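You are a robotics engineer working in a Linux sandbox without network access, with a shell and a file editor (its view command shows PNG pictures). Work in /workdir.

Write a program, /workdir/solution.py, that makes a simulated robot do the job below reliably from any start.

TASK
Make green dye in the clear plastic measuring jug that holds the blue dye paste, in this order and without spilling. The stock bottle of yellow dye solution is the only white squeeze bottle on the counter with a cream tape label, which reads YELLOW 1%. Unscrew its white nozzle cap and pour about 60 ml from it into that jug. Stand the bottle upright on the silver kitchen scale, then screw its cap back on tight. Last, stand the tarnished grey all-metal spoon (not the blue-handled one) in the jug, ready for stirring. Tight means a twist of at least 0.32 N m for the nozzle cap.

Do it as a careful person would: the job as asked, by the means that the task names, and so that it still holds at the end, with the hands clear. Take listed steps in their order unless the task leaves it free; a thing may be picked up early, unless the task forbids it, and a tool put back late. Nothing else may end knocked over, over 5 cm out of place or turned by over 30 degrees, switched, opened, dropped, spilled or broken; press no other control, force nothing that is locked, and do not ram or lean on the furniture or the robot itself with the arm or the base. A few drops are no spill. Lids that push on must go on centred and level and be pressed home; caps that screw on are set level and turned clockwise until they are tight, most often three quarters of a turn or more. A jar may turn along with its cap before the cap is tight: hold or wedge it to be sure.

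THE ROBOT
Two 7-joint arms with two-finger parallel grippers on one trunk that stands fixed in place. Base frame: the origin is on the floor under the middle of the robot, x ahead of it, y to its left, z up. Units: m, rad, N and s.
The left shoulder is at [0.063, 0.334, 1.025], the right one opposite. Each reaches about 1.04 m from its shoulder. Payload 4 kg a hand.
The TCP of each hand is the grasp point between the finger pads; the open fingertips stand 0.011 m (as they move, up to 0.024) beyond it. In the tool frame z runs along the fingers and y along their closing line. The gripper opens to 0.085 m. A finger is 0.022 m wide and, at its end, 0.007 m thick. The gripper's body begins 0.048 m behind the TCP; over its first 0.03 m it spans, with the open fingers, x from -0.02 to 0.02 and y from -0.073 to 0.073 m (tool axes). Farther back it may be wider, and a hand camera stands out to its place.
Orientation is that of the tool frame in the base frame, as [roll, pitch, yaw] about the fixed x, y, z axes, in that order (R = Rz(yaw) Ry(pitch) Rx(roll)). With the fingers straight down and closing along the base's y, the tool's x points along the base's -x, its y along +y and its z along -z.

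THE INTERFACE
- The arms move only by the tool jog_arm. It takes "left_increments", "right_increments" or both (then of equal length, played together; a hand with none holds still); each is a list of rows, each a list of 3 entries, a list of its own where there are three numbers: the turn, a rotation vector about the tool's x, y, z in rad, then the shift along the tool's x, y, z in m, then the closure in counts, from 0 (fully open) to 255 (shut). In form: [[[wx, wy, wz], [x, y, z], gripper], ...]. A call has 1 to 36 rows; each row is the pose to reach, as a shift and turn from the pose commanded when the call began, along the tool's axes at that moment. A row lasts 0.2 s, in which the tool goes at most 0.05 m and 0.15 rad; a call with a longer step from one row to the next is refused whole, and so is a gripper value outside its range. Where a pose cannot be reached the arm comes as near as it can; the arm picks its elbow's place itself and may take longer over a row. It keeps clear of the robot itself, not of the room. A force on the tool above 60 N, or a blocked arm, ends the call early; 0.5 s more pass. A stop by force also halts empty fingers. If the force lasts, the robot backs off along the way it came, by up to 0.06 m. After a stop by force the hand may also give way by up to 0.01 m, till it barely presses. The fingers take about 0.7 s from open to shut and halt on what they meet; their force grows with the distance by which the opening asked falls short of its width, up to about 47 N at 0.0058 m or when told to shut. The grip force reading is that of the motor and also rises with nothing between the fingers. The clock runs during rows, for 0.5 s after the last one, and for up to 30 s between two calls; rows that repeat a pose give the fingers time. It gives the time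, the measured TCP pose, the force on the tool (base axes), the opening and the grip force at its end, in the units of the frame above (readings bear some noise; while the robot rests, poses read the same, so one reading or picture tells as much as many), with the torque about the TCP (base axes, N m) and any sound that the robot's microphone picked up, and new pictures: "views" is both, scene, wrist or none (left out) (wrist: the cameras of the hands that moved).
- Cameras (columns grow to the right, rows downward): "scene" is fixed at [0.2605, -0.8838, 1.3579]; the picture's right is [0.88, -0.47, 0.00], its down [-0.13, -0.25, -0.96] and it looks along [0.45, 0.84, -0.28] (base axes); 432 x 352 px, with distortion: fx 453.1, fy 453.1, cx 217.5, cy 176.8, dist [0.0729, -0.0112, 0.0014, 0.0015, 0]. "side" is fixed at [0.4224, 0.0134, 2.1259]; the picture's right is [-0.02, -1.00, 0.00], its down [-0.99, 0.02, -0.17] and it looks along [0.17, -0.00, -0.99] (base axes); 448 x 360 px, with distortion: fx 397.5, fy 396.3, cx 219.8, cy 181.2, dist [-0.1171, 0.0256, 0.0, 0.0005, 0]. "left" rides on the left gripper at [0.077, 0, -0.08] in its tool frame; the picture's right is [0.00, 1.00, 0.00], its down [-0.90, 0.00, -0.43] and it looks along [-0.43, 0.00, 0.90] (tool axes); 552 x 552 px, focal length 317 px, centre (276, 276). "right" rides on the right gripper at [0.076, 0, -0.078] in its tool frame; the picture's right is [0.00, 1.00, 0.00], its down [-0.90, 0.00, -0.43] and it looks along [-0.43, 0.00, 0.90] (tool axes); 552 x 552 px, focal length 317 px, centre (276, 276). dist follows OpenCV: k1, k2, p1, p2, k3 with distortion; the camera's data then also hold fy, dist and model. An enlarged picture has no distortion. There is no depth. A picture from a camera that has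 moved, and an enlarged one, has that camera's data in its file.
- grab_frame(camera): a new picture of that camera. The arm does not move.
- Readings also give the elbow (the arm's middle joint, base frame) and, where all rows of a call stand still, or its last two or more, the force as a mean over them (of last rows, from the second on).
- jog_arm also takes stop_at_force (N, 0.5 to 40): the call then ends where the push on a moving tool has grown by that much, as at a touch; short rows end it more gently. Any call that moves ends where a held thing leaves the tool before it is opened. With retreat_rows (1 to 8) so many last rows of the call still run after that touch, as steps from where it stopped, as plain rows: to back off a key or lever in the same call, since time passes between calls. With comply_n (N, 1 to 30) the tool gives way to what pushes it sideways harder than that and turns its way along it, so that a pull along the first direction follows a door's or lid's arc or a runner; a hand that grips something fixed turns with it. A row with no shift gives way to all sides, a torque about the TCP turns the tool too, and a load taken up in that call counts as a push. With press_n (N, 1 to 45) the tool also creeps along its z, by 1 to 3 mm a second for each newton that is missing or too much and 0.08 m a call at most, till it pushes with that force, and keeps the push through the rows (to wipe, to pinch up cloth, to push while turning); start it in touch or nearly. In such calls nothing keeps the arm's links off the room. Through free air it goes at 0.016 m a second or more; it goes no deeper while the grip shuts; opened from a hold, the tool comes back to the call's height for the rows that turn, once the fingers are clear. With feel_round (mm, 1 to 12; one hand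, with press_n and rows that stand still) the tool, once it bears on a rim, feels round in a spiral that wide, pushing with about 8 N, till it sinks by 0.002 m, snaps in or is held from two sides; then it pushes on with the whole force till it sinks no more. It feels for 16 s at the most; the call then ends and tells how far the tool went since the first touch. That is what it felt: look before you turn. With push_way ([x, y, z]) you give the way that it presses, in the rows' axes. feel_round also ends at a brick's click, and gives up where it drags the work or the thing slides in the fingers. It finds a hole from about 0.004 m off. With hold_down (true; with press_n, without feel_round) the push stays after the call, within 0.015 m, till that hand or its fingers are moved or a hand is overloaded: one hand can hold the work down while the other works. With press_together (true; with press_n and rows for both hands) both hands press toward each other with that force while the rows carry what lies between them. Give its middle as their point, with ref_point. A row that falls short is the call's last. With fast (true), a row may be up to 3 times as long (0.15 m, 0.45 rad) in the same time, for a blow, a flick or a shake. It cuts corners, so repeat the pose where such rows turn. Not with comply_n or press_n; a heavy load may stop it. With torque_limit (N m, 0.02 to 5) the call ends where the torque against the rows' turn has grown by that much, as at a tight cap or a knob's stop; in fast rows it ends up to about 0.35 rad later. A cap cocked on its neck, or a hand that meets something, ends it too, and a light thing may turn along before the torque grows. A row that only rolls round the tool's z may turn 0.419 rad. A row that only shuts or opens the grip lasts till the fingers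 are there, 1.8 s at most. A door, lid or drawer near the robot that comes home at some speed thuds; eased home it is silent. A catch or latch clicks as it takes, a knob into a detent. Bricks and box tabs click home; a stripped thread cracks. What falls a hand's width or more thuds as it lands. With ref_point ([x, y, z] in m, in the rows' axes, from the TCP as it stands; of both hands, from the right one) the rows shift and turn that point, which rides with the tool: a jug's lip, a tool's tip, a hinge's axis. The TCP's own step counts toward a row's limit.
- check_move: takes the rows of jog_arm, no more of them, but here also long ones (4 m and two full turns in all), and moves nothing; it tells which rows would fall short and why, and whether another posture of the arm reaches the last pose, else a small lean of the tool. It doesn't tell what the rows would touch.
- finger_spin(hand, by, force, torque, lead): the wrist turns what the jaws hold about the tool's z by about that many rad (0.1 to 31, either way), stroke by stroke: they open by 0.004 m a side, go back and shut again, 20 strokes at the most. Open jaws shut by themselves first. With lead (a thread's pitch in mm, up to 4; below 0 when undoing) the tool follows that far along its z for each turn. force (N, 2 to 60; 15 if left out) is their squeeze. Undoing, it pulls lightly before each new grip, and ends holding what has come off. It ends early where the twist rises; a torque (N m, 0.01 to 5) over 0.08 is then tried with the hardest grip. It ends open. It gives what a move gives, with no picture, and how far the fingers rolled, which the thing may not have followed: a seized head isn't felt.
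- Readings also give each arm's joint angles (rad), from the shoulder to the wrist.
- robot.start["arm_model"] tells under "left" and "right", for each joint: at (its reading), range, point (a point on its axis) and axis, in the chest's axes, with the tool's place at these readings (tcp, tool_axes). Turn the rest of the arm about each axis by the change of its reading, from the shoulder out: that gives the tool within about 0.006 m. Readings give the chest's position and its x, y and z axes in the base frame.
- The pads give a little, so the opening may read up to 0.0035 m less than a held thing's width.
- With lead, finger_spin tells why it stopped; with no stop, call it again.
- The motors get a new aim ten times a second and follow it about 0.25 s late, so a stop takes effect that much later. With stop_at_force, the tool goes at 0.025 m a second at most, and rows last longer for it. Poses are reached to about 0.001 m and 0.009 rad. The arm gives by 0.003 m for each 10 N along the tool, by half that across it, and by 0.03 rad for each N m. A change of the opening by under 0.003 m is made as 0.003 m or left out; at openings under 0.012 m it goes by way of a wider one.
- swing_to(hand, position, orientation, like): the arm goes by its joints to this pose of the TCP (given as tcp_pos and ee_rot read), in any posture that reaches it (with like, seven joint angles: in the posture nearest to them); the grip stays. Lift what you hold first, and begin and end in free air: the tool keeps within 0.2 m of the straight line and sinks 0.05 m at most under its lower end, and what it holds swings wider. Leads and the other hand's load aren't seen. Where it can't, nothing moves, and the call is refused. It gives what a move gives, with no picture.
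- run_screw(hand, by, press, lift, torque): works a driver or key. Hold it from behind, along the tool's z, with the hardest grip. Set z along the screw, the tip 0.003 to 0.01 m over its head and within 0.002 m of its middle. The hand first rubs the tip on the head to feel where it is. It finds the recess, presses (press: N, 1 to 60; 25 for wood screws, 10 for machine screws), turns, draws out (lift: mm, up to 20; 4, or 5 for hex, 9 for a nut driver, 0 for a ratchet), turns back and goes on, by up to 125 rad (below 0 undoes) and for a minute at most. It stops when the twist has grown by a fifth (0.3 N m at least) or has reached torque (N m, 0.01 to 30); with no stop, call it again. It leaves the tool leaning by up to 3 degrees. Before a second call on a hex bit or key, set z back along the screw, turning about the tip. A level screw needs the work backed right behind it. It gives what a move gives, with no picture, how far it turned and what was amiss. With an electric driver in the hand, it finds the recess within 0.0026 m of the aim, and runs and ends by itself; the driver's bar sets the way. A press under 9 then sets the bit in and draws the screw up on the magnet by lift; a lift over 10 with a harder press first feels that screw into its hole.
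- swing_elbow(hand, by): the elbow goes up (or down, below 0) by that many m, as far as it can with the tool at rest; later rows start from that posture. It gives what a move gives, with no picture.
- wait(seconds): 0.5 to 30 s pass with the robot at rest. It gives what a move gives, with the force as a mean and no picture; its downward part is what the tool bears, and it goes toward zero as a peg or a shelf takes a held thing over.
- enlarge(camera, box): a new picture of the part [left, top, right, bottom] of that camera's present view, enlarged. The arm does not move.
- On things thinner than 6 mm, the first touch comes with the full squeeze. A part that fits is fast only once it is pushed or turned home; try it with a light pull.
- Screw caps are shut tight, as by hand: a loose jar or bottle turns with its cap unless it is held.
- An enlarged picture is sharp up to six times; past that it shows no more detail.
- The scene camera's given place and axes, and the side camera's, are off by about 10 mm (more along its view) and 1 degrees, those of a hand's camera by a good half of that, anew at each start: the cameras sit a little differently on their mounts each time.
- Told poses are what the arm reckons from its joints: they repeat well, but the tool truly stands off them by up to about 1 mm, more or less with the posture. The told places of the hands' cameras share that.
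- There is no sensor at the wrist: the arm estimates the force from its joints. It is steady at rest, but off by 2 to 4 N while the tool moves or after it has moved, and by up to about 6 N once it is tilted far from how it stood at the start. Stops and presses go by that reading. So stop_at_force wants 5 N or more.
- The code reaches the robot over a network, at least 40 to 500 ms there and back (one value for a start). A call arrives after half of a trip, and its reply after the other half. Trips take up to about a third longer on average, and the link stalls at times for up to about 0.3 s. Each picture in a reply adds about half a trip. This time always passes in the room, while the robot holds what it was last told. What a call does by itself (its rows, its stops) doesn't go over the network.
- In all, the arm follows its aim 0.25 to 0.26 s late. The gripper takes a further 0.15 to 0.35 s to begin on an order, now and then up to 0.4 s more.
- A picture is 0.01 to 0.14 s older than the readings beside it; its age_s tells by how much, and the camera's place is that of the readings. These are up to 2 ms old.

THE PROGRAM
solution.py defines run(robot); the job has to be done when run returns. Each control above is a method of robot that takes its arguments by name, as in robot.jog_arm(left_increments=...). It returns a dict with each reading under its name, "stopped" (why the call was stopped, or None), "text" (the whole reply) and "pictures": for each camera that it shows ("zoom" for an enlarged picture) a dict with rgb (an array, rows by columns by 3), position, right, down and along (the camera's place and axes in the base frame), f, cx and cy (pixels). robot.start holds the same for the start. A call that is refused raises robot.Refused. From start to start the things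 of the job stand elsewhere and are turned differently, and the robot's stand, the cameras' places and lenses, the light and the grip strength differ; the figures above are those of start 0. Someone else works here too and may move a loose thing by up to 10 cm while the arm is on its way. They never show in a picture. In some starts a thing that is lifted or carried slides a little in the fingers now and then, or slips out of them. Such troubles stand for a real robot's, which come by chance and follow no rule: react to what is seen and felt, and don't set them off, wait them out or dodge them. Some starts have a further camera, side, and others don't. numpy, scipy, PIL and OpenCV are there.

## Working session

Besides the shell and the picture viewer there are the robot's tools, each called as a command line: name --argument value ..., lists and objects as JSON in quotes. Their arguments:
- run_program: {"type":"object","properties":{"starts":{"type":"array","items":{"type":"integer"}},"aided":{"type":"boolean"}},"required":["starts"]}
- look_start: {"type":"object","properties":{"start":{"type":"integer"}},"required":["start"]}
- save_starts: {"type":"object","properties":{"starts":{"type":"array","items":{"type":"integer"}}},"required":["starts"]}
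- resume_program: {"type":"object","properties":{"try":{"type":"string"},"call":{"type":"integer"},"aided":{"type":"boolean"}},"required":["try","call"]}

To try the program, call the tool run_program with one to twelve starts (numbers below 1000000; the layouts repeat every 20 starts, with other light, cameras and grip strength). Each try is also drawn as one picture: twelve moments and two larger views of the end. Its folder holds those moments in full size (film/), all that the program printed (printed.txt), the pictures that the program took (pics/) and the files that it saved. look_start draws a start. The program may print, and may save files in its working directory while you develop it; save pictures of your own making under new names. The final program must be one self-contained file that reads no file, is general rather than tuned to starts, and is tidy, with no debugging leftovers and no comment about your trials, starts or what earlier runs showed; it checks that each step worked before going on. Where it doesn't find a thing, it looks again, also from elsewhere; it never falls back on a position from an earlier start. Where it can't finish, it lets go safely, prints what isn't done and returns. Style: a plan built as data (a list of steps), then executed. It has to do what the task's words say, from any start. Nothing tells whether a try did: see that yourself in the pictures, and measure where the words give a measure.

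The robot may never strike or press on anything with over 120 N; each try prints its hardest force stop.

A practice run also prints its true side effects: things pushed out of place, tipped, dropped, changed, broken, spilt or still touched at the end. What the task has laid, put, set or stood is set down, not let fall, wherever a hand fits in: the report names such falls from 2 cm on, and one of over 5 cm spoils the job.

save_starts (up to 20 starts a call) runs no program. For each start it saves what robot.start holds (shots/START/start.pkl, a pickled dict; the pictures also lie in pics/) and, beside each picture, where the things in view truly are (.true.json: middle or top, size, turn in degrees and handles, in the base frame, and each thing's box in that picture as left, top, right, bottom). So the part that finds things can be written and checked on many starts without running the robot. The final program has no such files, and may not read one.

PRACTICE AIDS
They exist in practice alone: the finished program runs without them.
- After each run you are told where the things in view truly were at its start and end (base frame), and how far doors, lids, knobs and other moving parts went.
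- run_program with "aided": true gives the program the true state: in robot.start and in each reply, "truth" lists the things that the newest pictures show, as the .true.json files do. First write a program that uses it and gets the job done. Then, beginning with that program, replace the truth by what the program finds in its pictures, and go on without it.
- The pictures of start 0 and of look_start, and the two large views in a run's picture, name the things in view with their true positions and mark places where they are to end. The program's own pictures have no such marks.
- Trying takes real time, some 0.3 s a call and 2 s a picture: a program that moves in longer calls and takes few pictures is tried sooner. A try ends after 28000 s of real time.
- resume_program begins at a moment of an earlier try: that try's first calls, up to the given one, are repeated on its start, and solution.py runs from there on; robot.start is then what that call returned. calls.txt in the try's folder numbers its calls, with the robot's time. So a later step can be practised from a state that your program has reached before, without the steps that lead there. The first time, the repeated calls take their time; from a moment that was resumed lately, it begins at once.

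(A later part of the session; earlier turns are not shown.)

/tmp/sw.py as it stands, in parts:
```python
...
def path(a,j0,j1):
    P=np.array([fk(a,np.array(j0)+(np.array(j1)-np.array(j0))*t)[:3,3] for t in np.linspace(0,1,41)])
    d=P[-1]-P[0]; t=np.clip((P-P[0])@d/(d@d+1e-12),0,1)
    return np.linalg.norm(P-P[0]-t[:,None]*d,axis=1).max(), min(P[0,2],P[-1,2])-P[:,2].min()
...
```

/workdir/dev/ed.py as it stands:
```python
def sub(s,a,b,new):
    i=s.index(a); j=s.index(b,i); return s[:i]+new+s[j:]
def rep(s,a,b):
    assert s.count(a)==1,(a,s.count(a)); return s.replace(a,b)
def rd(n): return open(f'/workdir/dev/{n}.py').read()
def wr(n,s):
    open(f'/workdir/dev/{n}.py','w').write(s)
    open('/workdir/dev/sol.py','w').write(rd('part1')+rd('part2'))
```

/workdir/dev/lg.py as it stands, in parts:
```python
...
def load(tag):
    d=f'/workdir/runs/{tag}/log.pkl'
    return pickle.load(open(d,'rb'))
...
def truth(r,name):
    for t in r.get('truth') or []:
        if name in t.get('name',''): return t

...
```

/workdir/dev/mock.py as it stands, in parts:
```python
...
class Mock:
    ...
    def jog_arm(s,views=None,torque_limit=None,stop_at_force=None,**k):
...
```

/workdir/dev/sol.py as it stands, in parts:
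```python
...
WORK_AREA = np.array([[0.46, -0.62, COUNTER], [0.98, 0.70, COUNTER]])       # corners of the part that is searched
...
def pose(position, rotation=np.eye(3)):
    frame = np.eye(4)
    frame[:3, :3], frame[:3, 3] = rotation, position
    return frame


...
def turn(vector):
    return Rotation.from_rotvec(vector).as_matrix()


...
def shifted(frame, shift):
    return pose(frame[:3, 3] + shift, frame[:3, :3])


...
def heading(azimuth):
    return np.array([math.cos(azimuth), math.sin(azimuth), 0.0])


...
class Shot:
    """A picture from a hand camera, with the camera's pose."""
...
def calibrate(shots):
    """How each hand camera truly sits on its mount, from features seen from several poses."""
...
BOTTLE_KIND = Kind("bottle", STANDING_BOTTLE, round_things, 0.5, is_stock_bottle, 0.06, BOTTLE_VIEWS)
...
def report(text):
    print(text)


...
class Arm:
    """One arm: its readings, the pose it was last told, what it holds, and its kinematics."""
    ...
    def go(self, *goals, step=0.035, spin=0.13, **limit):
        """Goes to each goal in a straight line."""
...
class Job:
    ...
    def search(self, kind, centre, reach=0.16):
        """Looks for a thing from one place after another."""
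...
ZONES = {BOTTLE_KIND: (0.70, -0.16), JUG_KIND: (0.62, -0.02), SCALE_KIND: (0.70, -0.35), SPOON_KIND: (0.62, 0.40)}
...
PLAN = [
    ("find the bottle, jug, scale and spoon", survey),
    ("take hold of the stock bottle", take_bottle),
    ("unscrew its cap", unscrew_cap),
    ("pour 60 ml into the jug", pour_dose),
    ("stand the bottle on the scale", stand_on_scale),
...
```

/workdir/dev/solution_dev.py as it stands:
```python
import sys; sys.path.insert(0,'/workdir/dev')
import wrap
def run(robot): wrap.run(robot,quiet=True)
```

```bash
cd /workdir/dev; cat >> lg.py <<'E'

def run_pics(tag):
    """pictures of a run without a log"""
    import json,os
    out=[]
    for f in sorted(glob.glob(f'/workdir/runs/{tag}/pics/*.json')):
        if os.path.basename(f).startswith('000'): continue
        d=json.load(open(f)); d['rgb']=cv2.imread(f[:-5]+'.png')[...,::-1]; out.append((os.path.basename(f)[:-5],d))
    return out
E
cat /workdir/runs/021_start404/pics/002_right.json; python - <<'E'
from lg import *
import sol
from sol import *
P=run_pics('021_start404'); print([n for n,_ in P[:14]])
shots=[Shot(p,n.split('_')[1],np.eye(4)) for n,p in P[:10]]
m,a=calibrate(shots); print(a)
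for kind in ZONES:
    found=sorted(kind.search(shots,kind.outline,WORK_AREA,16 if kind is BOTTLE_KIND else 6),key=lambda p:-p[1])
    print(kind.name,[(f[:2,3].round(3).tolist(),round(p,2),kind.test(shots,f)) for f,p in found[:5]])
cv2.imwrite('/workdir/m.png',np.hstack([P[6][1]['rgb'][...,::-1],P[10][1]['rgb'][...,::-1]]))
E
```

```text
{"position": [0.5976, -0.4721, 1.2789], "right": [0.9522, -0.3055, -0.0018], "down": [-0.2765, -0.8593, -0.4303], "along": [0.1299, 0.4103, -0.9026], "f": 317.1, "cx": 276.0, "cy": 276.0, "age_s": 0.097}['002_right', '005_right', '008_left', '011_left', '014_left', '016_left', '019_left', '022_right', '024_right', '027_right', '030_left', '036_left', '038_left', '042_left']
856
bottle [([0.59, -0.154], 0.83, True), ([0.901, 0.018], 0.83, False), ([0.8, 0.18], 0.83, False), ([0.918, 0.135], 0.73, False), ([0.906, 0.317], 0.68, False)]
jug [([0.55, -0.021], 0.72, True), ([0.819, -0.63], 0.34, False), ([0.958, -0.251], 0.25, False), ([0.705, 0.352], 0.25, False), ([0.586, 0.079], 0.2, False)]
scale [([0.646, -0.348], 0.75, True), ([0.61, -0.348], 0.53, False), ([0.632, -0.348], 0.41, True), ([0.425, -0.545], 0.35, False), ([0.421, 0.032], 0.3, False)]
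spoon [([0.564, 0.209], 0.67, False), ([0.766, -0.141], 0.63, False), ([0.739, -0.14], 0.59, False), ([0.739, -0.14], 0.59, False), ([1.077, -0.364], 0.59, False)]
```

View /workdir/m.png

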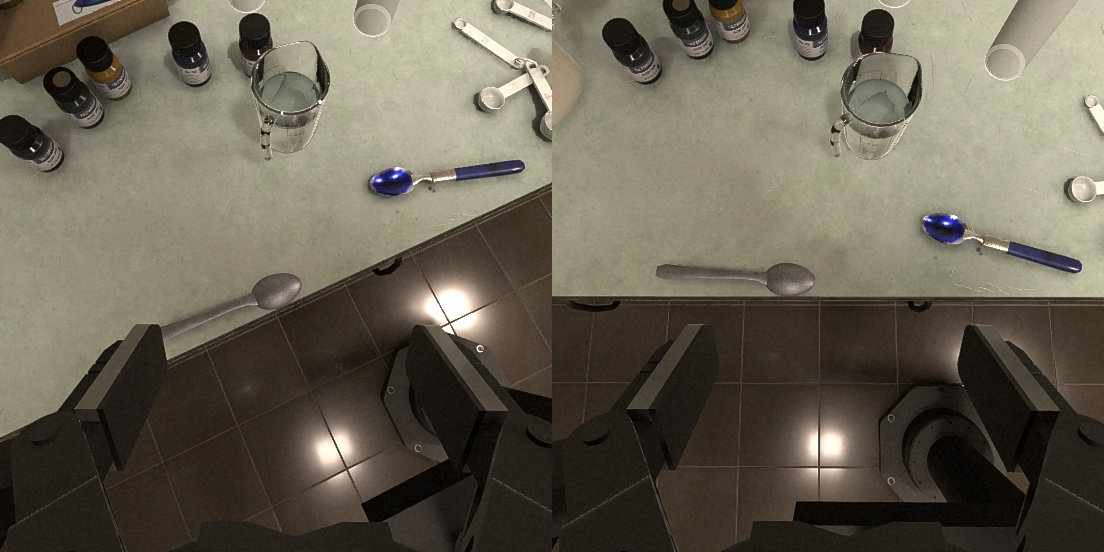

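```bash
cd /workdir/dev; python - <<'E'
from lg import *
import glob,os
n=0
for d in sorted(glob.glob('/workdir/runs/0*_start*')):
    if not os.path.exists(d+'/log.pkl'): continue
    D=pickle.load(open(d+'/log.pkl','rb'))
    if not isinstance(D,dict) or 'start' not in D or int(os.path.basename(d)[:3])<14: continue
    n+=1; out=[]
    for nm,last in (('dye stock bottle',26),('mixing jug',200),('kitchen scale pan',200),('tarnished spoon',130),('blue-handled spoon',200),('glass measuring cup',200),('ringed tablespoon',200)):
        seq=[(i,truth(r,nm)) for i,r in enumerate([D['start']]+[x[2] for x in D['log'][:last]])]
        seq=[(i,np.array(t.get('centre') or t.get('top'))) for i,t in seq if t]
        if seq:
            far=[(i,p) for i,p in seq if np.linalg.norm(p-seq[0][1])>0.006]
            if far: out.append((nm,seq[0][0],seq[0][1],far[0]))
    if out: print(os.path.basename(d),out)
print(n)
E
cat clear.py | head -60
```

```text
014_start0 [('mixing jug', 0, array([ 0.65 , -0.02 ,  0.904]), (71, array([ 0.674, -0.058,  0.904])))]
016_start5 [('mixing jug', 0, array([ 0.65 , -0.02 ,  0.904]), (60, array([0.596, 0.01 , 0.239]))), ('ringed tablespoon', 5, array([0.698, 0.044, 0.905]), (60, array([0.705, 0.068, 0.905])))]
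018_start25 [('blue-handled spoon', 5, array([0.662, 0.205, 0.906]), (140, array([0.668, 0.203, 0.906])))]
019_start13 [('tarnished spoon', 0, array([0.599, 0.425, 0.904]), (30, array([0.599, 0.425, 0.934])))]
019_start16 [('tarnished spoon', 0, array([0.66 , 0.378, 0.904]), (30, array([0.661, 0.378, 0.934])))]
019_start24 [('tarnished spoon', 0, array([0.526, 0.515, 0.904]), (30, array([0.526, 0.515, 0.934])))]
019_start25 [('tarnished spoon', 0, array([0.66 , 0.378, 0.904]), (30, array([0.661, 0.378, 0.934])))]
019_start29 [('tarnished spoon', 0, array([0.592, 0.442, 0.904]), (30, array([0.593, 0.442, 0.934])))]
019_start30 [('tarnished spoon', 0, array([0.644, 0.469, 0.904]), (30, array([0.644, 0.469, 0.934])))]
55
import sys; sys.path.insert(0,'/workdir/dev')
from lg import *
from sol import *
# hand points in tool frame at w=.05
pts=[]
def seg(a,b,hx):
    for t in np.linspace(0,1,8):
        y,z=np.array(a)*(1-t)+np.array(b)*t
        for x in np.linspace(-hx,hx,5):
            for s in (-1,1): pts.append([x,s*y,z])
seg((.033,.021),(.036,-.015),.011); seg((.036,-.015),(.058,-.026),.0135); seg((.058,-.026),(.069,-.075),.0135); seg((.069,-.075),(.04,-.09),.0135)
seg((.045,-.02),(.02,-.075),.0195)
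for z in np.linspace(-.07,-.2,10):
    for a in np.linspace(0,6.28,16): pts.append([.04*np.cos(a),.045*np.sin(a),z])
cam=[[x,y,z] for x in (.055,.1) for y in (-.022,0,.022) for z in (-.075,-.11)]
H=np.array(pts+cam)
B=np.array([[r*np.cos(a),r*np.sin(a),z] for r,z in [(.0253,z) for z in np.linspace(0,.141,15)]+[(.0177,.148),(.0162,.1615)] for a in np.linspace(0,6.28,24)])
J=[[r*np.cos(a),r*np.sin(a),z] for r,z in [(.0566,.1124),(.0538,.1124),(.054,.10),(.052,.085),(.05,.07)] for a in np.linspace(0,6.28,120)]
J+=[[r*np.cos(radians(31))+w*.5,r*np.sin(radians(31))-w*.86,z] for r in np.linspace(.055,.092,8) for z in (.105,.09) for w in (-.01,0,.01)]
J=np.array(J)
from scipy.spatial import cKDTree
K=cKDTree(J)
def clear(t,s):
    b,o=[np.interp(t,POUR_PATH[:,0],POUR_PATH[:,k]) for k in (1,2)]
    A=turn([radians(t),0,0]); B_=pose(np.array([-.01,b,JUG_HEIGHT+o+s])-A@LIP,A); T=B_@np.linalg.inv(BOTTLE_IN_HAND@pose(-UP*s))
    return K.query(place(T,H))[0].min()*1000,K.query(place(B_,B))[0].min()*1000
for s in (0,.006,.012): print(s,[np.round(clear(t,s)).astype(int).tolist() for t in range(0,91,6)])
```

```bash
cd /workdir/dev; cp /workdir/solution.py /workdir/dev/final_v21.py
cat > inject.py <<'E'
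"""practice harness: stale beliefs and a dropped spoon"""
import sys,os; sys.path.insert(0,'/workdir/dev')
import numpy as np, sol, wrap
def run(robot):
    k=0
    while True:
        try: os.mkdir(f'/tmp/inject_{k}'); break
        except FileExistsError: k+=1
    rng=np.random.default_rng(k)
    def stale(name,ok,yaw=0):
        def step(job):
            f=job.places[name]
            for _ in range(1000):
                d=sol.heading(rng.uniform(0,6.283))*rng.uniform(0.05,0.10)
                if ok(job,f[:3,3]+d): break
            job.places[name]=sol.pose(f[:3,3]+d,sol.turn(sol.UP*rng.uniform(-yaw,yaw))@f[:3,:3])
            sol.report(f'  INJECT {k} {name} {d.round(3)}')
        return ('stale '+name,step)
    far=lambda job,p,n,r:np.linalg.norm((p-job.places[n][:3,3])[:2])>r
    def before(f,entry): sol.PLAN.insert([g for _,g in sol.PLAN].index(f),entry)
    before(sol.take_bottle,stale('bottle',lambda j,p:.57<p[0]<.8 and far(j,p,'jug',.13) and p[1]>j.places['scale'][1,3]+.12))
    before(sol.pour_dose,stale('jug',lambda j,p:p[0]>.55,.4))
    before(sol.stand_on_scale,stale('scale',lambda j,p:.62<p[0]<.8,.3))
    before(sol.take_spoon,stale('spoon',lambda j,p:.53<p[0]<.72,.5))
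    before(sol.stand_spoon,stale('jug',lambda j,p:p[0]>.55,.4))
    if k%2:
        real=sol.Arm.travel; done=[]
        def travel(self,*goals,**pace):
            if self.load=='spoon' and not done:
                done.append(1); self.go(sol.shifted(self.aimed,sol.UP*(0.0,0.03,0.08)[k//2%3]))
                self.robot.jog_arm(left_increments=[[[0,0,0],[0,0,0],150]],views='none')
                self.robot.jog_arm(left_increments=[[[0,0,0],[0,0,0],255]],views='none')
                sol.report('  INJECT spoon dropped')
            return real(self,*goals,**pace)
        sol.Arm.travel=travel
    wrap.PEEK=False
    wrap.run(robot,quiet=True)
E
rm -rf /tmp/inject_*; cat > /workdir/solution.py <<'E'
import sys; sys.path.insert(0,'/workdir/dev')
import inject
def run(robot): inject.run(robot)
E
```

```text
(no output)
```

run_program --starts '[41,42,43,44,46,47,50,51,52,53,56,59]' --aided true

```text
start 41: the program ran to its end; ended at 419 s after 189 calls; force stops 0; side effects: none; picture: runs/022_start41/film.png
truly, at the start (base frame, m): dye stock bottle middle [0.77, -0.11, 0.981], turned -79.0 degrees; plastic measuring jug middle [0.665, 0.039, 0.956], turned -149.0 degrees; kitchen scale pan top [0.748, -0.3, 0.918], turned -90.0 degrees; tarnished spoon middle [0.66, 0.428, 0.904], turned -90.0 degrees; mixing jug top [0.65, 0.03, 0.904], turned -149.0 degrees
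truly, at the end (base frame, m): dye stock bottle middle [0.737, -0.302, 0.999], turned -135.0 degrees; plastic measuring jug middle [0.665, 0.039, 0.956], turned -149.0 degrees; kitchen scale pan top [0.748, -0.3, 0.918], turned -90.0 degrees; tarnished spoon middle [0.655, 0.009, 0.979], turned 103.0 degrees; mixing jug top [0.65, 0.03, 0.904], turned -149.0 degrees; nozzle cap middle [0.737, -0.302, 1.086], turned -50.0 degrees; kitchen scale tare button middle [0.644, -0.355, 0.919], slid to -0.0 (shut 0.0, open 0.002); ringed tablespoon measure middle [0.698, 0.094, 0.905], turned 166.0 degrees; blue-handled spoon middle [0.662, 0.255, 0.906], turned 73.0 degrees; kitchen scale middle [0.73, -0.3, 0.909], turned -90.0 degrees; teaspoon measure middle [0.732, 0.115, 0.902], turned 97.0 degrees; spoon ring middle [0.753, 0.092, 0.912], turned to -0.0 degrees (shut -40.0, open 40.0); eighth-teaspoon measure middle [0.803, 0.11, 0.903], turned to -0.0 degrees (shut -70.0, open 70.0); half-teaspoon measure middle [0.811, 0.037, 0.902], turned 40.0 degrees
truly, parts that move: kitchen scale tare button slides from 0 (shut) to 2 (open) mm: -0 at the start, -0 to -0 on the way, -0 at the end; dial turns from 0 (shut) to 355 (open) degrees: 0 at the start, 0 to 0 on the way, 0 at the end; spoon ring turns from -40 (shut) to 40 (open) degrees: -0 at the start, -0 to -0 on the way, -0 at the end; eighth-teaspoon measure turns from -70 (shut) to 70 (open) degrees: -0 at the start, -0 to -0 on the way, -0 at the end
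== done, with about 60 ml poured

start 42: the program ran to its end; ended at 472 s after 200 calls; force stops 0; side effects: none; picture: runs/022_start42/film.png
truly, at the start (base frame, m): dye stock bottle middle [0.761, -0.251, 0.981], turned 115.0 degrees; plastic measuring jug middle [0.665, -0.061, 0.956], turned -149.0 degrees; kitchen scale pan top [0.748, -0.4, 0.918], turned -90.0 degrees; tarnished spoon middle [0.659, 0.404, 0.904], turned 89.0 degrees; mixing jug top [0.65, -0.07, 0.904], turned -149.0 degrees; blue-handled spoon middle [0.662, 0.155, 0.906], turned 73.0 degrees
truly, at the end (base frame, m): dye stock bottle middle [0.741, -0.405, 0.999], turned 80.0 degrees; plastic measuring jug middle [0.665, -0.061, 0.956], turned -149.0 degrees; kitchen scale pan top [0.748, -0.4, 0.918], turned -90.0 degrees; tarnished spoon middle [0.654, -0.092, 0.979], turned 107.0 degrees; mixing jug top [0.65, -0.07, 0.904], turned -149.0 degrees; nozzle cap middle [0.741, -0.405, 1.086], turned 128.0 degrees; blue-handled spoon middle [0.662, 0.155, 0.906], turned 73.0 degrees; kitchen scale tare button middle [0.644, -0.455, 0.919], slid to -0.0 (shut 0.0, open 0.002); ringed tablespoon measure middle [0.698, -0.006, 0.905], turned 166.0 degrees; kitchen scale middle [0.73, -0.4, 0.909], turned -90.0 degrees; teaspoon measure middle [0.732, 0.015, 0.902], turned 97.0 degrees; spoon ring middle [0.753, -0.008, 0.912], turned to -0.0 degrees (shut -40.0, open 40.0); eighth-teaspoon measure middle [0.803, 0.01, 0.903], turned to -0.0 degrees (shut -70.0, open 70.0)
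truly, parts that move: dial turns from 0 (shut) to 355 (open) degrees: 0 at the start, 0 to 0 on the way, 0 at the end; kitchen scale tare button slides from 0 (shut) to 2 (open) mm: -0 at the start, -0 to -0 on the way, -0 at the end; eighth-teaspoon measure turns from -70 (shut) to 70 (open) degrees: -0 at the start, -0 to -0 on the way, -0 at the end; spoon ring turns from -40 (shut) to 40 (open) degrees: -0 at the start, -0 to -0 on the way, -0 at the end
== stopped: the spoon has slipped
== done, with about 62 ml poured

start 43: the program ran to its end; ended at 460 s after 200 calls; force stops 0; side effects: none; picture: runs/022_start43/film.png
truly, at the start (base frame, m): dye stock bottle middle [0.592, -0.205, 0.981], turned 165.0 degrees; plastic measuring jug middle [0.565, -0.011, 0.956], turned -149.0 degrees; kitchen scale pan top [0.648, -0.35, 0.918], turned -90.0 degrees; tarnished spoon middle [0.56, 0.378, 0.904], turned -90.0 degrees; mixing jug top [0.55, -0.02, 0.904], turned -149.0 degrees; nozzle cap middle [0.592, -0.205, 1.068], turned 165.0 degrees; ringed tablespoon measure middle [0.598, 0.044, 0.905], turned 166.0 degrees; blue-handled spoon middle [0.562, 0.205, 0.906], turned 73.0 degrees; teaspoon measure middle [0.632, 0.065, 0.902], turned 97.0 degrees; kitchen scale tare button middle [0.544, -0.405, 0.919], slid to -0.0 (shut 0.0, open 0.002)
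truly, at the end (base frame, m): dye stock bottle middle [0.64, -0.352, 0.999], turned 123.0 degrees; plastic measuring jug middle [0.565, -0.011, 0.956], turned -149.0 degrees; kitchen scale pan top [0.648, -0.35, 0.918], turned -90.0 degrees; tarnished spoon middle [0.555, -0.041, 0.979], turned 105.0 degrees; mixing jug top [0.55, -0.02, 0.904], turned -149.0 degrees; nozzle cap middle [0.64, -0.352, 1.086], turned -178.0 degrees; ringed tablespoon measure middle [0.598, 0.044, 0.905], turned 166.0 degrees; blue-handled spoon middle [0.562, 0.205, 0.906], turned 73.0 degrees; kitchen scale tare button middle [0.544, -0.405, 0.919], slid to -0.0 (shut 0.0, open 0.002); teaspoon measure middle [0.632, 0.065, 0.902], turned 97.0 degrees; kitchen scale middle [0.63, -0.35, 0.909], turned -90.0 degrees; spoon ring middle [0.653, 0.042, 0.912], turned to -0.0 degrees (shut -40.0, open 40.0); eighth-teaspoon measure middle [0.703, 0.06, 0.903], turned to -0.0 degrees (shut -70.0, open 70.0); half-teaspoon measure middle [0.711, -0.013, 0.902], turned 40.0 degrees; squeeze bottle middle [0.801, 0.181, 0.981], turned -70.0 degrees; narrow powder spatula middle [0.741, -0.12, 0.904], turned -87.0 degrees
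truly, parts that move: kitchen scale tare button slides from 0 (shut) to 2 (open) mm: -0 at the start, -0 to -0 on the way, -0 at the end; dial turns from 0 (shut) to 355 (open) degrees: 0 at the start, 0 to 0 on the way, 0 at the end; spoon ring turns from -40 (shut) to 40 (open) degrees: -0 at the start, -0 to -0 on the way, -0 at the end; eighth-teaspoon measure turns from -70 (shut) to 70 (open) degrees: -0 at the start, -0 to -0 on the way, -0 at the end
== stopped: the spoon has slipped
== done, with about 57 ml poured

start 44: the program ran to its end; ended at 105 s after 33 calls; force stops 0; side effects: none; picture: runs/022_start44/film.png
truly, at the start (base frame, m): dye stock bottle middle [0.59, -0.154, 0.981], turned 150.0 degrees; plastic measuring jug middle [0.565, -0.011, 0.956], turned -149.0 degrees; kitchen scale pan top [0.648, -0.35, 0.918], turned -90.0 degrees; tarnished spoon middle [0.526, 0.515, 0.904], turned -94.0 degrees; mixing jug top [0.55, -0.02, 0.904], turned -149.0 degrees; nozzle cap middle [0.59, -0.154, 1.068], turned 150.0 degrees; blue-handled spoon middle [0.562, 0.205, 0.906], turned 73.0 degrees; ringed tablespoon measure middle [0.598, 0.044, 0.905], turned 166.0 degrees; teaspoon measure middle [0.632, 0.065, 0.902], turned 97.0 degrees; kitchen scale tare button middle [0.544, -0.405, 0.919], slid to -0.0 (shut 0.0, open 0.002)
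truly, at the end (base frame, m): dye stock bottle middle [0.59, -0.154, 0.981], turned 150.0 degrees; plastic measuring jug middle [0.565, -0.011, 0.956], turned -149.0 degrees; kitchen scale pan top [0.648, -0.35, 0.918], turned -90.0 degrees; tarnished spoon middle [0.526, 0.515, 0.904], turned -94.0 degrees; mixing jug top [0.55, -0.02, 0.904], turned -149.0 degrees; kitchen scale tare button middle [0.544, -0.405, 0.919], slid to -0.0 (shut 0.0, open 0.002); ringed tablespoon measure middle [0.598, 0.044, 0.905], turned 166.0 degrees; blue-handled spoon middle [0.562, 0.205, 0.906], turned 73.0 degrees; nozzle cap middle [0.59, -0.154, 1.068], turned 150.0 degrees; teaspoon measure middle [0.632, 0.065, 0.902], turned 97.0 degrees; spoon ring middle [0.653, 0.042, 0.912], turned to -0.0 degrees (shut -40.0, open 40.0); kitchen scale middle [0.63, -0.35, 0.909], turned -90.0 degrees; eighth-teaspoon measure middle [0.703, 0.06, 0.903], turned to -0.0 degrees (shut -70.0, open 70.0); half-teaspoon measure middle [0.711, -0.013, 0.902], turned 40.0 degrees; squeeze bottle middle [0.801, 0.181, 0.981], turned -70.0 degrees; glass measuring cup middle [0.694, 0.362, 0.943], turned -50.0 degrees
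truly, parts that move: kitchen scale tare button slides from 0 (shut) to 2 (open) mm: -0 at the start, -0 to -0 on the way, -0 at the end; dial turns from 0 (shut) to 355 (open) degrees: 0 at the start, 0 to 0 on the way, 0 at the end; spoon ring turns from -40 (shut) to 40 (open) degrees: -0 at the start, -0 to -0 on the way, -0 at the end; eighth-teaspoon measure turns from -70 (shut) to 70 (open) degrees: -0 at the start, -0 to -0 on the way, -0 at the end
== stopped: the left hand cannot reach [ 0.48 -0.23  1.16]

start 46: the program ran to its end; ended at 377 s after 181 calls; force stops 0; side effects: none; picture: runs/022_start46/film.png
truly, at the start (base frame, m): dye stock bottle middle [0.674, -0.155, 0.981], turned -23.0 degrees; plastic measuring jug middle [0.615, 0.039, 0.956], turned -149.0 degrees; kitchen scale pan top [0.698, -0.3, 0.918], turned -90.0 degrees; tarnished spoon middle [0.61, 0.428, 0.904], turned -90.0 degrees; mixing jug top [0.6, 0.03, 0.904], turned -149.0 degrees; nozzle cap middle [0.674, -0.155, 1.068], turned -23.0 degrees; ringed tablespoon measure middle [0.648, 0.094, 0.905], turned 166.0 degrees; blue-handled spoon middle [0.612, 0.255, 0.906], turned 73.0 degrees; kitchen scale tare button middle [0.594, -0.355, 0.919], slid to -0.0 (shut 0.0, open 0.002)
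truly, at the end (base frame, m): dye stock bottle middle [0.689, -0.3, 0.999], turned -56.0 degrees; plastic measuring jug middle [0.615, 0.039, 0.956], turned -149.0 degrees; kitchen scale pan top [0.698, -0.3, 0.918], turned -90.0 degrees; tarnished spoon middle [0.606, 0.009, 0.979], turned 103.0 degrees; mixing jug top [0.6, 0.03, 0.904], turned -149.0 degrees; nozzle cap middle [0.689, -0.3, 1.086], turned -8.0 degrees; kitchen scale tare button middle [0.594, -0.355, 0.919], slid to -0.0 (shut 0.0, open 0.002); ringed tablespoon measure middle [0.648, 0.094, 0.905], turned 166.0 degrees; blue-handled spoon middle [0.612, 0.255, 0.906], turned 73.0 degrees; kitchen scale middle [0.68, -0.3, 0.909], turned -90.0 degrees; teaspoon measure middle [0.682, 0.115, 0.902], turned 97.0 degrees; spoon ring middle [0.703, 0.092, 0.912], turned to -0.0 degrees (shut -40.0, open 40.0); eighth-teaspoon measure middle [0.753, 0.11, 0.903], turned to -0.0 degrees (shut -70.0, open 70.0); half-teaspoon measure middle [0.761, 0.037, 0.902], turned 40.0 degrees; squeeze bottle middle [0.851, 0.231, 0.981], turned -70.0 degrees; narrow powder spatula middle [0.791, -0.07, 0.904], turned -87.0 degrees
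truly, parts that move: kitchen scale tare button slides from 0 (shut) to 2 (open) mm: -0 at the start, -0 to -0 on the way, -0 at the end; dial turns from 0 (shut) to 355 (open) degrees: 0 at the start, 0 to 0 on the way, 0 at the end; spoon ring turns from -40 (shut) to 40 (open) degrees: -0 at the start, -0 to -0 on the way, -0 at the end; eighth-teaspoon measure turns from -70 (shut) to 70 (open) degrees: -0 at the start, -0 to -0 on the way, -0 at the end
== done, with about 64 ml poured

start 47: the program ran to its end; ended at 452 s after 198 calls; force stops 0; side effects: none; picture: runs/022_start47/film.png
truly, at the start (base frame, m): dye stock bottle middle [0.583, -0.156, 0.981], turned -46.0 degrees; plastic measuring jug middle [0.615, -0.011, 0.956], turned -149.0 degrees; kitchen scale pan top [0.698, -0.35, 0.918], turned -90.0 degrees; tarnished spoon middle [0.61, 0.378, 0.904], turned -90.0 degrees; mixing jug top [0.6, -0.02, 0.904], turned -149.0 degrees; nozzle cap middle [0.583, -0.156, 1.068], turned -46.0 degrees; blue-handled spoon middle [0.612, 0.205, 0.906], turned 73.0 degrees; ringed tablespoon measure middle [0.648, 0.044, 0.905], turned 166.0 degrees
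truly, at the end (base frame, m): dye stock bottle middle [0.692, -0.352, 0.999], turned -86.0 degrees; plastic measuring jug middle [0.615, -0.011, 0.956], turned -149.0 degrees; kitchen scale pan top [0.698, -0.35, 0.918], turned -90.0 degrees; tarnished spoon middle [0.605, -0.041, 0.979], turned 104.0 degrees; mixing jug top [0.6, -0.02, 0.904], turned -149.0 degrees; nozzle cap middle [0.692, -0.352, 1.086], turned -42.0 degrees; ringed tablespoon measure middle [0.648, 0.044, 0.905], turned 166.0 degrees; blue-handled spoon middle [0.612, 0.205, 0.906], turned 73.0 degrees; kitchen scale tare button middle [0.594, -0.405, 0.919], slid to -0.0 (shut 0.0, open 0.002); teaspoon measure middle [0.682, 0.065, 0.902], turned 97.0 degrees; kitchen scale middle [0.68, -0.35, 0.909], turned -90.0 degrees; spoon ring middle [0.703, 0.042, 0.912], turned to -0.0 degrees (shut -40.0, open 40.0); eighth-teaspoon measure middle [0.753, 0.06, 0.903], turned to -0.0 degrees (shut -70.0, open 70.0); half-teaspoon measure middle [0.761, -0.013, 0.902], turned 40.0 degrees; squeeze bottle middle [0.851, 0.181, 0.981], turned -70.0 degrees; narrow powder spatula middle [0.791, -0.12, 0.904], turned -87.0 degrees
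truly, parts that move: kitchen scale tare button slides from 0 (shut) to 2 (open) mm: -0 at the start, -0 to -0 on the way, -0 at the end; dial turns from 0 (shut) to 355 (open) degrees: 0 at the start, 0 to 0 on the way, 0 at the end; spoon ring turns from -40 (shut) to 40 (open) degrees: -0 at the start, -0 to -0 on the way, -0 at the end; eighth-teaspoon measure turns from -70 (shut) to 70 (open) degrees: -0 at the start, -0 to -0 on the way, -0 at the end
== stopped: the spoon has slipped
== done, with about 60 ml poured

start 50: the program ran to its end; ended at 486 s after 214 calls; force stops 0; side effects: none; picture: runs/022_start50/film.png
truly, at the start (base frame, m): dye stock bottle middle [0.66, -0.105, 0.981], turned 6.0 degrees; plastic measuring jug middle [0.665, 0.039, 0.956], turned -149.0 degrees; kitchen scale pan top [0.748, -0.3, 0.918], turned -90.0 degrees; tarnished spoon middle [0.644, 0.469, 0.904], turned -63.0 degrees; mixing jug top [0.65, 0.03, 0.904], turned -149.0 degrees; nozzle cap middle [0.66, -0.105, 1.068], turned 6.0 degrees
truly, at the end (base frame, m): dye stock bottle middle [0.738, -0.3, 0.999], turned -26.0 degrees; plastic measuring jug middle [0.665, 0.039, 0.956], turned -149.0 degrees; kitchen scale pan top [0.748, -0.3, 0.918], turned -90.0 degrees; tarnished spoon middle [0.655, 0.009, 0.979], turned 105.0 degrees; mixing jug top [0.65, 0.03, 0.904], turned -149.0 degrees; nozzle cap middle [0.738, -0.3, 1.086], turned 14.0 degrees; kitchen scale tare button middle [0.644, -0.355, 0.919], slid to -0.0 (shut 0.0, open 0.002); ringed tablespoon measure middle [0.698, 0.094, 0.905], turned 166.0 degrees; blue-handled spoon middle [0.662, 0.255, 0.906], turned 73.0 degrees; kitchen scale middle [0.73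, -0.3, 0.909], turned -90.0 degrees; teaspoon measure middle [0.732, 0.115, 0.902], turned 97.0 degrees; spoon ring middle [0.753, 0.092, 0.912], turned to -0.0 degrees (shut -40.0, open 40.0); eighth-teaspoon measure middle [0.803, 0.11, 0.903], turned to -0.0 degrees (shut -70.0, open 70.0); half-teaspoon measure middle [0.811, 0.037, 0.902], turned 40.0 degrees
truly, parts that move: kitchen scale tare button slides from 0 (shut) to 2 (open) mm: -0 at the start, -0 to -0 on the way, -0 at the end; dial turns from 0 (shut) to 355 (open) degrees: 0 at the start, 0 to 0 on the way, 0 at the end; eighth-teaspoon measure turns from -70 (shut) to 70 (open) degrees: -0 at the start, -0 to -0 on the way, -0 at the end; spoon ring turns from -40 (shut) to 40 (open) degrees: -0 at the start, -0 to -0 on the way, -0 at the end
== stopped: the bottle has slipped
== stopped: the spoon has slipped
== done, with about 58 ml poured

start 51: the program ran to its end; ended at 402 s after 181 calls; force stops 0; side effects: none; picture: runs/022_start51/film.png
truly, at the start (base frame, m): dye stock bottle middle [0.588, -0.154, 0.981], turned 143.0 degrees; plastic measuring jug middle [0.615, -0.011, 0.956], turned -149.0 degrees; kitchen scale pan top [0.698, -0.35, 0.918], turned -90.0 degrees; tarnished spoon middle [0.61, 0.378, 0.904], turned -90.0 degrees; mixing jug top [0.6, -0.02, 0.904], turned -149.0 degrees; nozzle cap middle [0.588, -0.154, 1.068], turned 143.0 degrees; blue-handled spoon middle [0.612, 0.205, 0.906], turned 73.0 degrees; ringed tablespoon measure middle [0.648, 0.044, 0.905], turned 166.0 degrees; teaspoon measure middle [0.682, 0.065, 0.902], turned 97.0 degrees
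truly, at the end (base frame, m): dye stock bottle middle [0.687, -0.348, 0.999], turned 65.0 degrees; plastic measuring jug middle [0.615, -0.011, 0.956], turned -149.0 degrees; kitchen scale pan top [0.698, -0.35, 0.918], turned -90.0 degrees; tarnished spoon middle [0.605, -0.041, 0.979], turned 103.0 degrees; mixing jug top [0.6, -0.02, 0.904], turned -149.0 degrees; nozzle cap middle [0.687, -0.348, 1.086], turned 154.0 degrees; kitchen scale tare button middle [0.594, -0.405, 0.919], slid to -0.0 (shut 0.0, open 0.002); ringed tablespoon measure middle [0.648, 0.044, 0.905], turned 166.0 degrees; blue-handled spoon middle [0.612, 0.205, 0.906], turned 73.0 degrees; kitchen scale middle [0.68, -0.35, 0.909], turned -90.0 degrees; teaspoon measure middle [0.682, 0.065, 0.902], turned 97.0 degrees; spoon ring middle [0.703, 0.042, 0.912], turned to -0.0 degrees (shut -40.0, open 40.0); eighth-teaspoon measure middle [0.753, 0.06, 0.903], turned to -0.0 degrees (shut -70.0, open 70.0); half-teaspoon measure middle [0.761, -0.013, 0.902], turned 40.0 degrees; squeeze bottle middle [0.851, 0.181, 0.981], turned -70.0 degrees; glass measuring cup middle [0.744, 0.362, 0.943], turned -50.0 degrees
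truly, parts that move: kitchen scale tare button slides from 0 (shut) to 2 (open) mm: -0 at the start, -0 to -0 on the way, -0 at the end; dial turns from 0 (shut) to 355 (open) degrees: 0 at the start, 0 to 0 on the way, 0 at the end; spoon ring turns from -40 (shut) to 40 (open) degrees: -0 at the start, -0 to -0 on the way, -0 at the end; eighth-teaspoon measure turns from -70 (shut) to 70 (open) degrees: -0 at the start, -0 to -0 on the way, -0 at the end
== done, with about 60 ml poured

start 52: the program ran to its end; ended at 95 s after 31 calls; force stops 0; side effects: none; picture: runs/022_start52/film.png
truly, at the start (base frame, m): dye stock bottle middle [0.67, -0.195, 0.981], turned -20.0 degrees; plastic measuring jug middle [0.615, -0.011, 0.956], turned -149.0 degrees; kitchen scale pan top [0.698, -0.35, 0.918], turned -90.0 degrees; tarnished spoon middle [0.61, 0.378, 0.904], turned -90.0 degrees; mixing jug top [0.6, -0.02, 0.904], turned -149.0 degrees; nozzle cap middle [0.67, -0.195, 1.068], turned -20.0 degrees; ringed tablespoon measure middle [0.648, 0.044, 0.905], turned 166.0 degrees; blue-handled spoon middle [0.612, 0.205, 0.906], turned 73.0 degrees; teaspoon measure middle [0.682, 0.065, 0.902], turned 97.0 degrees
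truly, at the end (base frame, m): dye stock bottle middle [0.67, -0.195, 0.981], turned -20.0 degrees; plastic measuring jug middle [0.615, -0.011, 0.956], turned -149.0 degrees; kitchen scale pan top [0.698, -0.35, 0.918], turned -90.0 degrees; tarnished spoon middle [0.61, 0.378, 0.904], turned -90.0 degrees; mixing jug top [0.6, -0.02, 0.904], turned -149.0 degrees; kitchen scale tare button middle [0.594, -0.405, 0.919], slid to -0.0 (shut 0.0, open 0.002); blue-handled spoon middle [0.612, 0.205, 0.906], turned 73.0 degrees; ringed tablespoon measure middle [0.648, 0.044, 0.905], turned 166.0 degrees; teaspoon measure middle [0.682, 0.065, 0.902], turned 97.0 degrees; nozzle cap middle [0.67, -0.195, 1.068], turned -20.0 degrees; spoon ring middle [0.703, 0.042, 0.912], turned to -0.0 degrees (shut -40.0, open 40.0); kitchen scale middle [0.68, -0.35, 0.909], turned -90.0 degrees; eighth-teaspoon measure middle [0.753, 0.06, 0.903], turned to -0.0 degrees (shut -70.0, open 70.0); half-teaspoon measure middle [0.761, -0.013, 0.902], turned 40.0 degrees; squeeze bottle middle [0.851, 0.181, 0.981], turned -70.0 degrees; glass measuring cup middle [0.744, 0.362, 0.943], turned -50.0 degrees
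truly, parts that move: dial turns from 0 (shut) to 355 (open) degrees: 0 at the start, 0 to 0 on the way, 0 at the end; kitchen scale tare button slides from 0 (shut) to 2 (open) mm: -0 at the start, -0 to -0 on the way, -0 at the end; spoon ring turns from -40 (shut) to 40 (open) degrees: -0 at the start, -0 to -0 on the way, -0 at the end; eighth-teaspoon measure turns from -70 (shut) to 70 (open) degrees: -0 at the start, -0 to -0 on the way, -0 at the end
== stopped: the left hand cannot reach [ 0.52 -0.24  1.16]

start 53: the program ran to its end; ended at 439 s after 191 calls; force stops 0; side effects: none; picture: runs/022_start53/film.png
truly, at the start (base frame, m): dye stock bottle middle [0.722, -0.159, 0.981], turned -14.0 degrees; plastic measuring jug middle [0.615, -0.011, 0.956], turned -149.0 degrees; kitchen scale pan top [0.698, -0.35, 0.918], turned -90.0 degrees; tarnished spoon middle [0.599, 0.425, 0.904], turned -112.0 degrees; mixing jug top [0.6, -0.02, 0.904], turned -149.0 degrees; blue-handled spoon middle [0.612, 0.205, 0.906], turned 73.0 degrees; ringed tablespoon measure middle [0.648, 0.044, 0.905], turned 166.0 degrees; nozzle cap middle [0.721, -0.159, 1.068], turned -14.0 degrees; teaspoon measure middle [0.682, 0.065, 0.902], turned 97.0 degrees
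truly, at the end (base frame, m): dye stock bottle middle [0.655, -0.352, 0.999], turned -71.0 degrees; plastic measuring jug middle [0.615, -0.011, 0.956], turned -149.0 degrees; kitchen scale pan top [0.698, -0.35, 0.918], turned -90.0 degrees; tarnished spoon middle [0.604, -0.041, 0.979], turned 105.0 degrees; mixing jug top [0.6, -0.02, 0.904], turned -149.0 degrees; nozzle cap middle [0.655, -0.352, 1.086], turned -4.0 degrees; ringed tablespoon measure middle [0.648, 0.044, 0.905], turned 166.0 degrees; blue-handled spoon middle [0.612, 0.205, 0.906], turned 73.0 degrees; kitchen scale tare button middle [0.594, -0.405, 0.919], slid to -0.0 (shut 0.0, open 0.002); teaspoon measure middle [0.682, 0.065, 0.902], turned 97.0 degrees; spoon ring middle [0.703, 0.042, 0.912], turned to -0.0 degrees (shut -40.0, open 40.0); kitchen scale middle [0.68, -0.35, 0.909], turned -90.0 degrees; eighth-teaspoon measure middle [0.753, 0.06, 0.903], turned to -0.0 degrees (shut -70.0, open 70.0); half-teaspoon measure middle [0.761, -0.013, 0.902], turned 40.0 degrees; squeeze bottle middle [0.851, 0.181, 0.981], turned -70.0 degrees; glass measuring cup middle [0.744, 0.362, 0.943], turned -50.0 degrees
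truly, parts that move: kitchen scale tare button slides from 0 (shut) to 2 (open) mm: -0 at the start, -0 to -0 on the way, -0 at the end; dial turns from 0 (shut) to 355 (open) degrees: 0 at the start, 0 to 0 on the way, 0 at the end; spoon ring turns from -40 (shut) to 40 (open) degrees: -0 at the start, -0 to -0 on the way, -0 at the end; eighth-teaspoon measure turns from -70 (shut) to 70 (open) degrees: -0 at the start, -0 to -0 on the way, -0 at the end; top tool chest drawer slides from 0 (shut) to 475 (open) mm: 0 at the start, 0 to 0 on the way, 0 at the end
== stopped: the spoon has slipped
== done, with about 60 ml poured

start 56: the program ran to its end; ended at 406 s after 187 calls; force stops 0; side effects: none; picture: runs/022_start56/film.png
truly, at the start (base frame, m): dye stock bottle middle [0.665, -0.163, 0.981], turned 173.0 degrees; plastic measuring jug middle [0.665, -0.011, 0.956], turned -149.0 degrees; kitchen scale pan top [0.748, -0.35, 0.918], turned -90.0 degrees; tarnished spoon middle [0.66, 0.378, 0.904], turned -90.0 degrees; mixing jug top [0.65, -0.02, 0.904], turned -149.0 degrees; nozzle cap middle [0.665, -0.163, 1.068], turned 173.0 degrees; blue-handled spoon middle [0.662, 0.205, 0.906], turned 73.0 degrees; ringed tablespoon measure middle [0.698, 0.044, 0.905], turned 166.0 degrees
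truly, at the end (base frame, m): dye stock bottle middle [0.734, -0.346, 0.999], turned 121.0 degrees; plastic measuring jug middle [0.665, -0.01, 0.956], turned -149.0 degrees; kitchen scale pan top [0.748, -0.35, 0.918], turned -90.0 degrees; tarnished spoon middle [0.654, -0.04, 0.979], turned 106.0 degrees; mixing jug top [0.65, -0.019, 0.904], turned -149.0 degrees; nozzle cap middle [0.734, -0.346, 1.086], turned -176.0 degrees; blue-handled spoon middle [0.662, 0.205, 0.906], turned 73.0 degrees; ringed tablespoon measure middle [0.698, 0.044, 0.905], turned 166.0 degrees; kitchen scale tare button middle [0.644, -0.405, 0.919], slid to -0.0 (shut 0.0, open 0.002); teaspoon measure middle [0.732, 0.065, 0.902], turned 97.0 degrees; kitchen scale middle [0.73, -0.35, 0.909], turned -90.0 degrees; spoon ring middle [0.753, 0.042, 0.912], turned to -0.0 degrees (shut -40.0, open 40.0); eighth-teaspoon measure middle [0.803, 0.06, 0.903], turned to -0.0 degrees (shut -70.0, open 70.0); half-teaspoon measure middle [0.811, -0.013, 0.902], turned 40.0 degrees
truly, parts that move: kitchen scale tare button slides from 0 (shut) to 2 (open) mm: -0 at the start, -0 to -0 on the way, -0 at the end; dial turns from 0 (shut) to 355 (open) degrees: 0 at the start, 0 to 0 on the way, 0 at the end; eighth-teaspoon measure turns from -70 (shut) to 70 (open) degrees: -0 at the start, -0 to -0 on the way, -0 at the end; spoon ring turns from -40 (shut) to 40 (open) degrees: -0 at the start, -0 to -0 on the way, -0 at the end
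== done, with about 56 ml poured

start 59: the program ran to its end; ended at 497 s after 193 calls; force stops 0; side effects: none; picture: runs/022_start59/film.png
truly, at the start (base frame, m): dye stock bottle middle [0.745, -0.202, 0.981], turned 91.0 degrees; plastic measuring jug middle [0.665, -0.061, 0.956], turned -149.0 degrees; kitchen scale pan top [0.748, -0.4, 0.918], turned -90.0 degrees; tarnished spoon middle [0.66, 0.328, 0.904], turned -90.0 degrees; mixing jug top [0.65, -0.07, 0.904], turned -149.0 degrees; blue-handled spoon middle [0.662, 0.155, 0.906], turned 73.0 degrees
truly, at the end (base frame, m): dye stock bottle middle [0.742, -0.402, 0.999], turned 34.0 degrees; plastic measuring jug middle [0.665, -0.061, 0.956], turned -149.0 degrees; kitchen scale pan top [0.748, -0.4, 0.918], turned -90.0 degrees; tarnished spoon middle [0.655, -0.091, 0.979], turned 105.0 degrees; mixing jug top [0.65, -0.07, 0.904], turned -149.0 degrees; nozzle cap middle [0.742, -0.402, 1.086], turned 100.0 degrees; blue-handled spoon middle [0.662, 0.155, 0.906], turned 73.0 degrees; ringed tablespoon measure middle [0.698, -0.006, 0.905], turned 166.0 degrees; kitchen scale tare button middle [0.644, -0.455, 0.919], slid to -0.0 (shut 0.0, open 0.002); teaspoon measure middle [0.732, 0.015, 0.902], turned 97.0 degrees; spoon ring middle [0.753, -0.008, 0.912], turned to -0.0 degrees (shut -40.0, open 40.0); kitchen scale middle [0.73, -0.4, 0.909], turned -90.0 degrees; eighth-teaspoon measure middle [0.803, 0.01, 0.903], turned to -0.0 degrees (shut -70.0, open 70.0)
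truly, parts that move: kitchen scale tare button slides from 0 (shut) to 2 (open) mm: -0 at the start, -0 to -0 on the way, -0 at the end; dial turns from 0 (shut) to 355 (open) degrees: 0 at the start, 0 to 0 on the way, 0 at the end; eighth-teaspoon measure turns from -70 (shut) to 70 (open) degrees: -0 at the start, -0 to -0 on the way, -0 at the end; spoon ring turns from -40 (shut) to 40 (open) degrees: -0 at the start, -0 to -0 on the way, -0 at the end
== done, with about 62 ml poured
```

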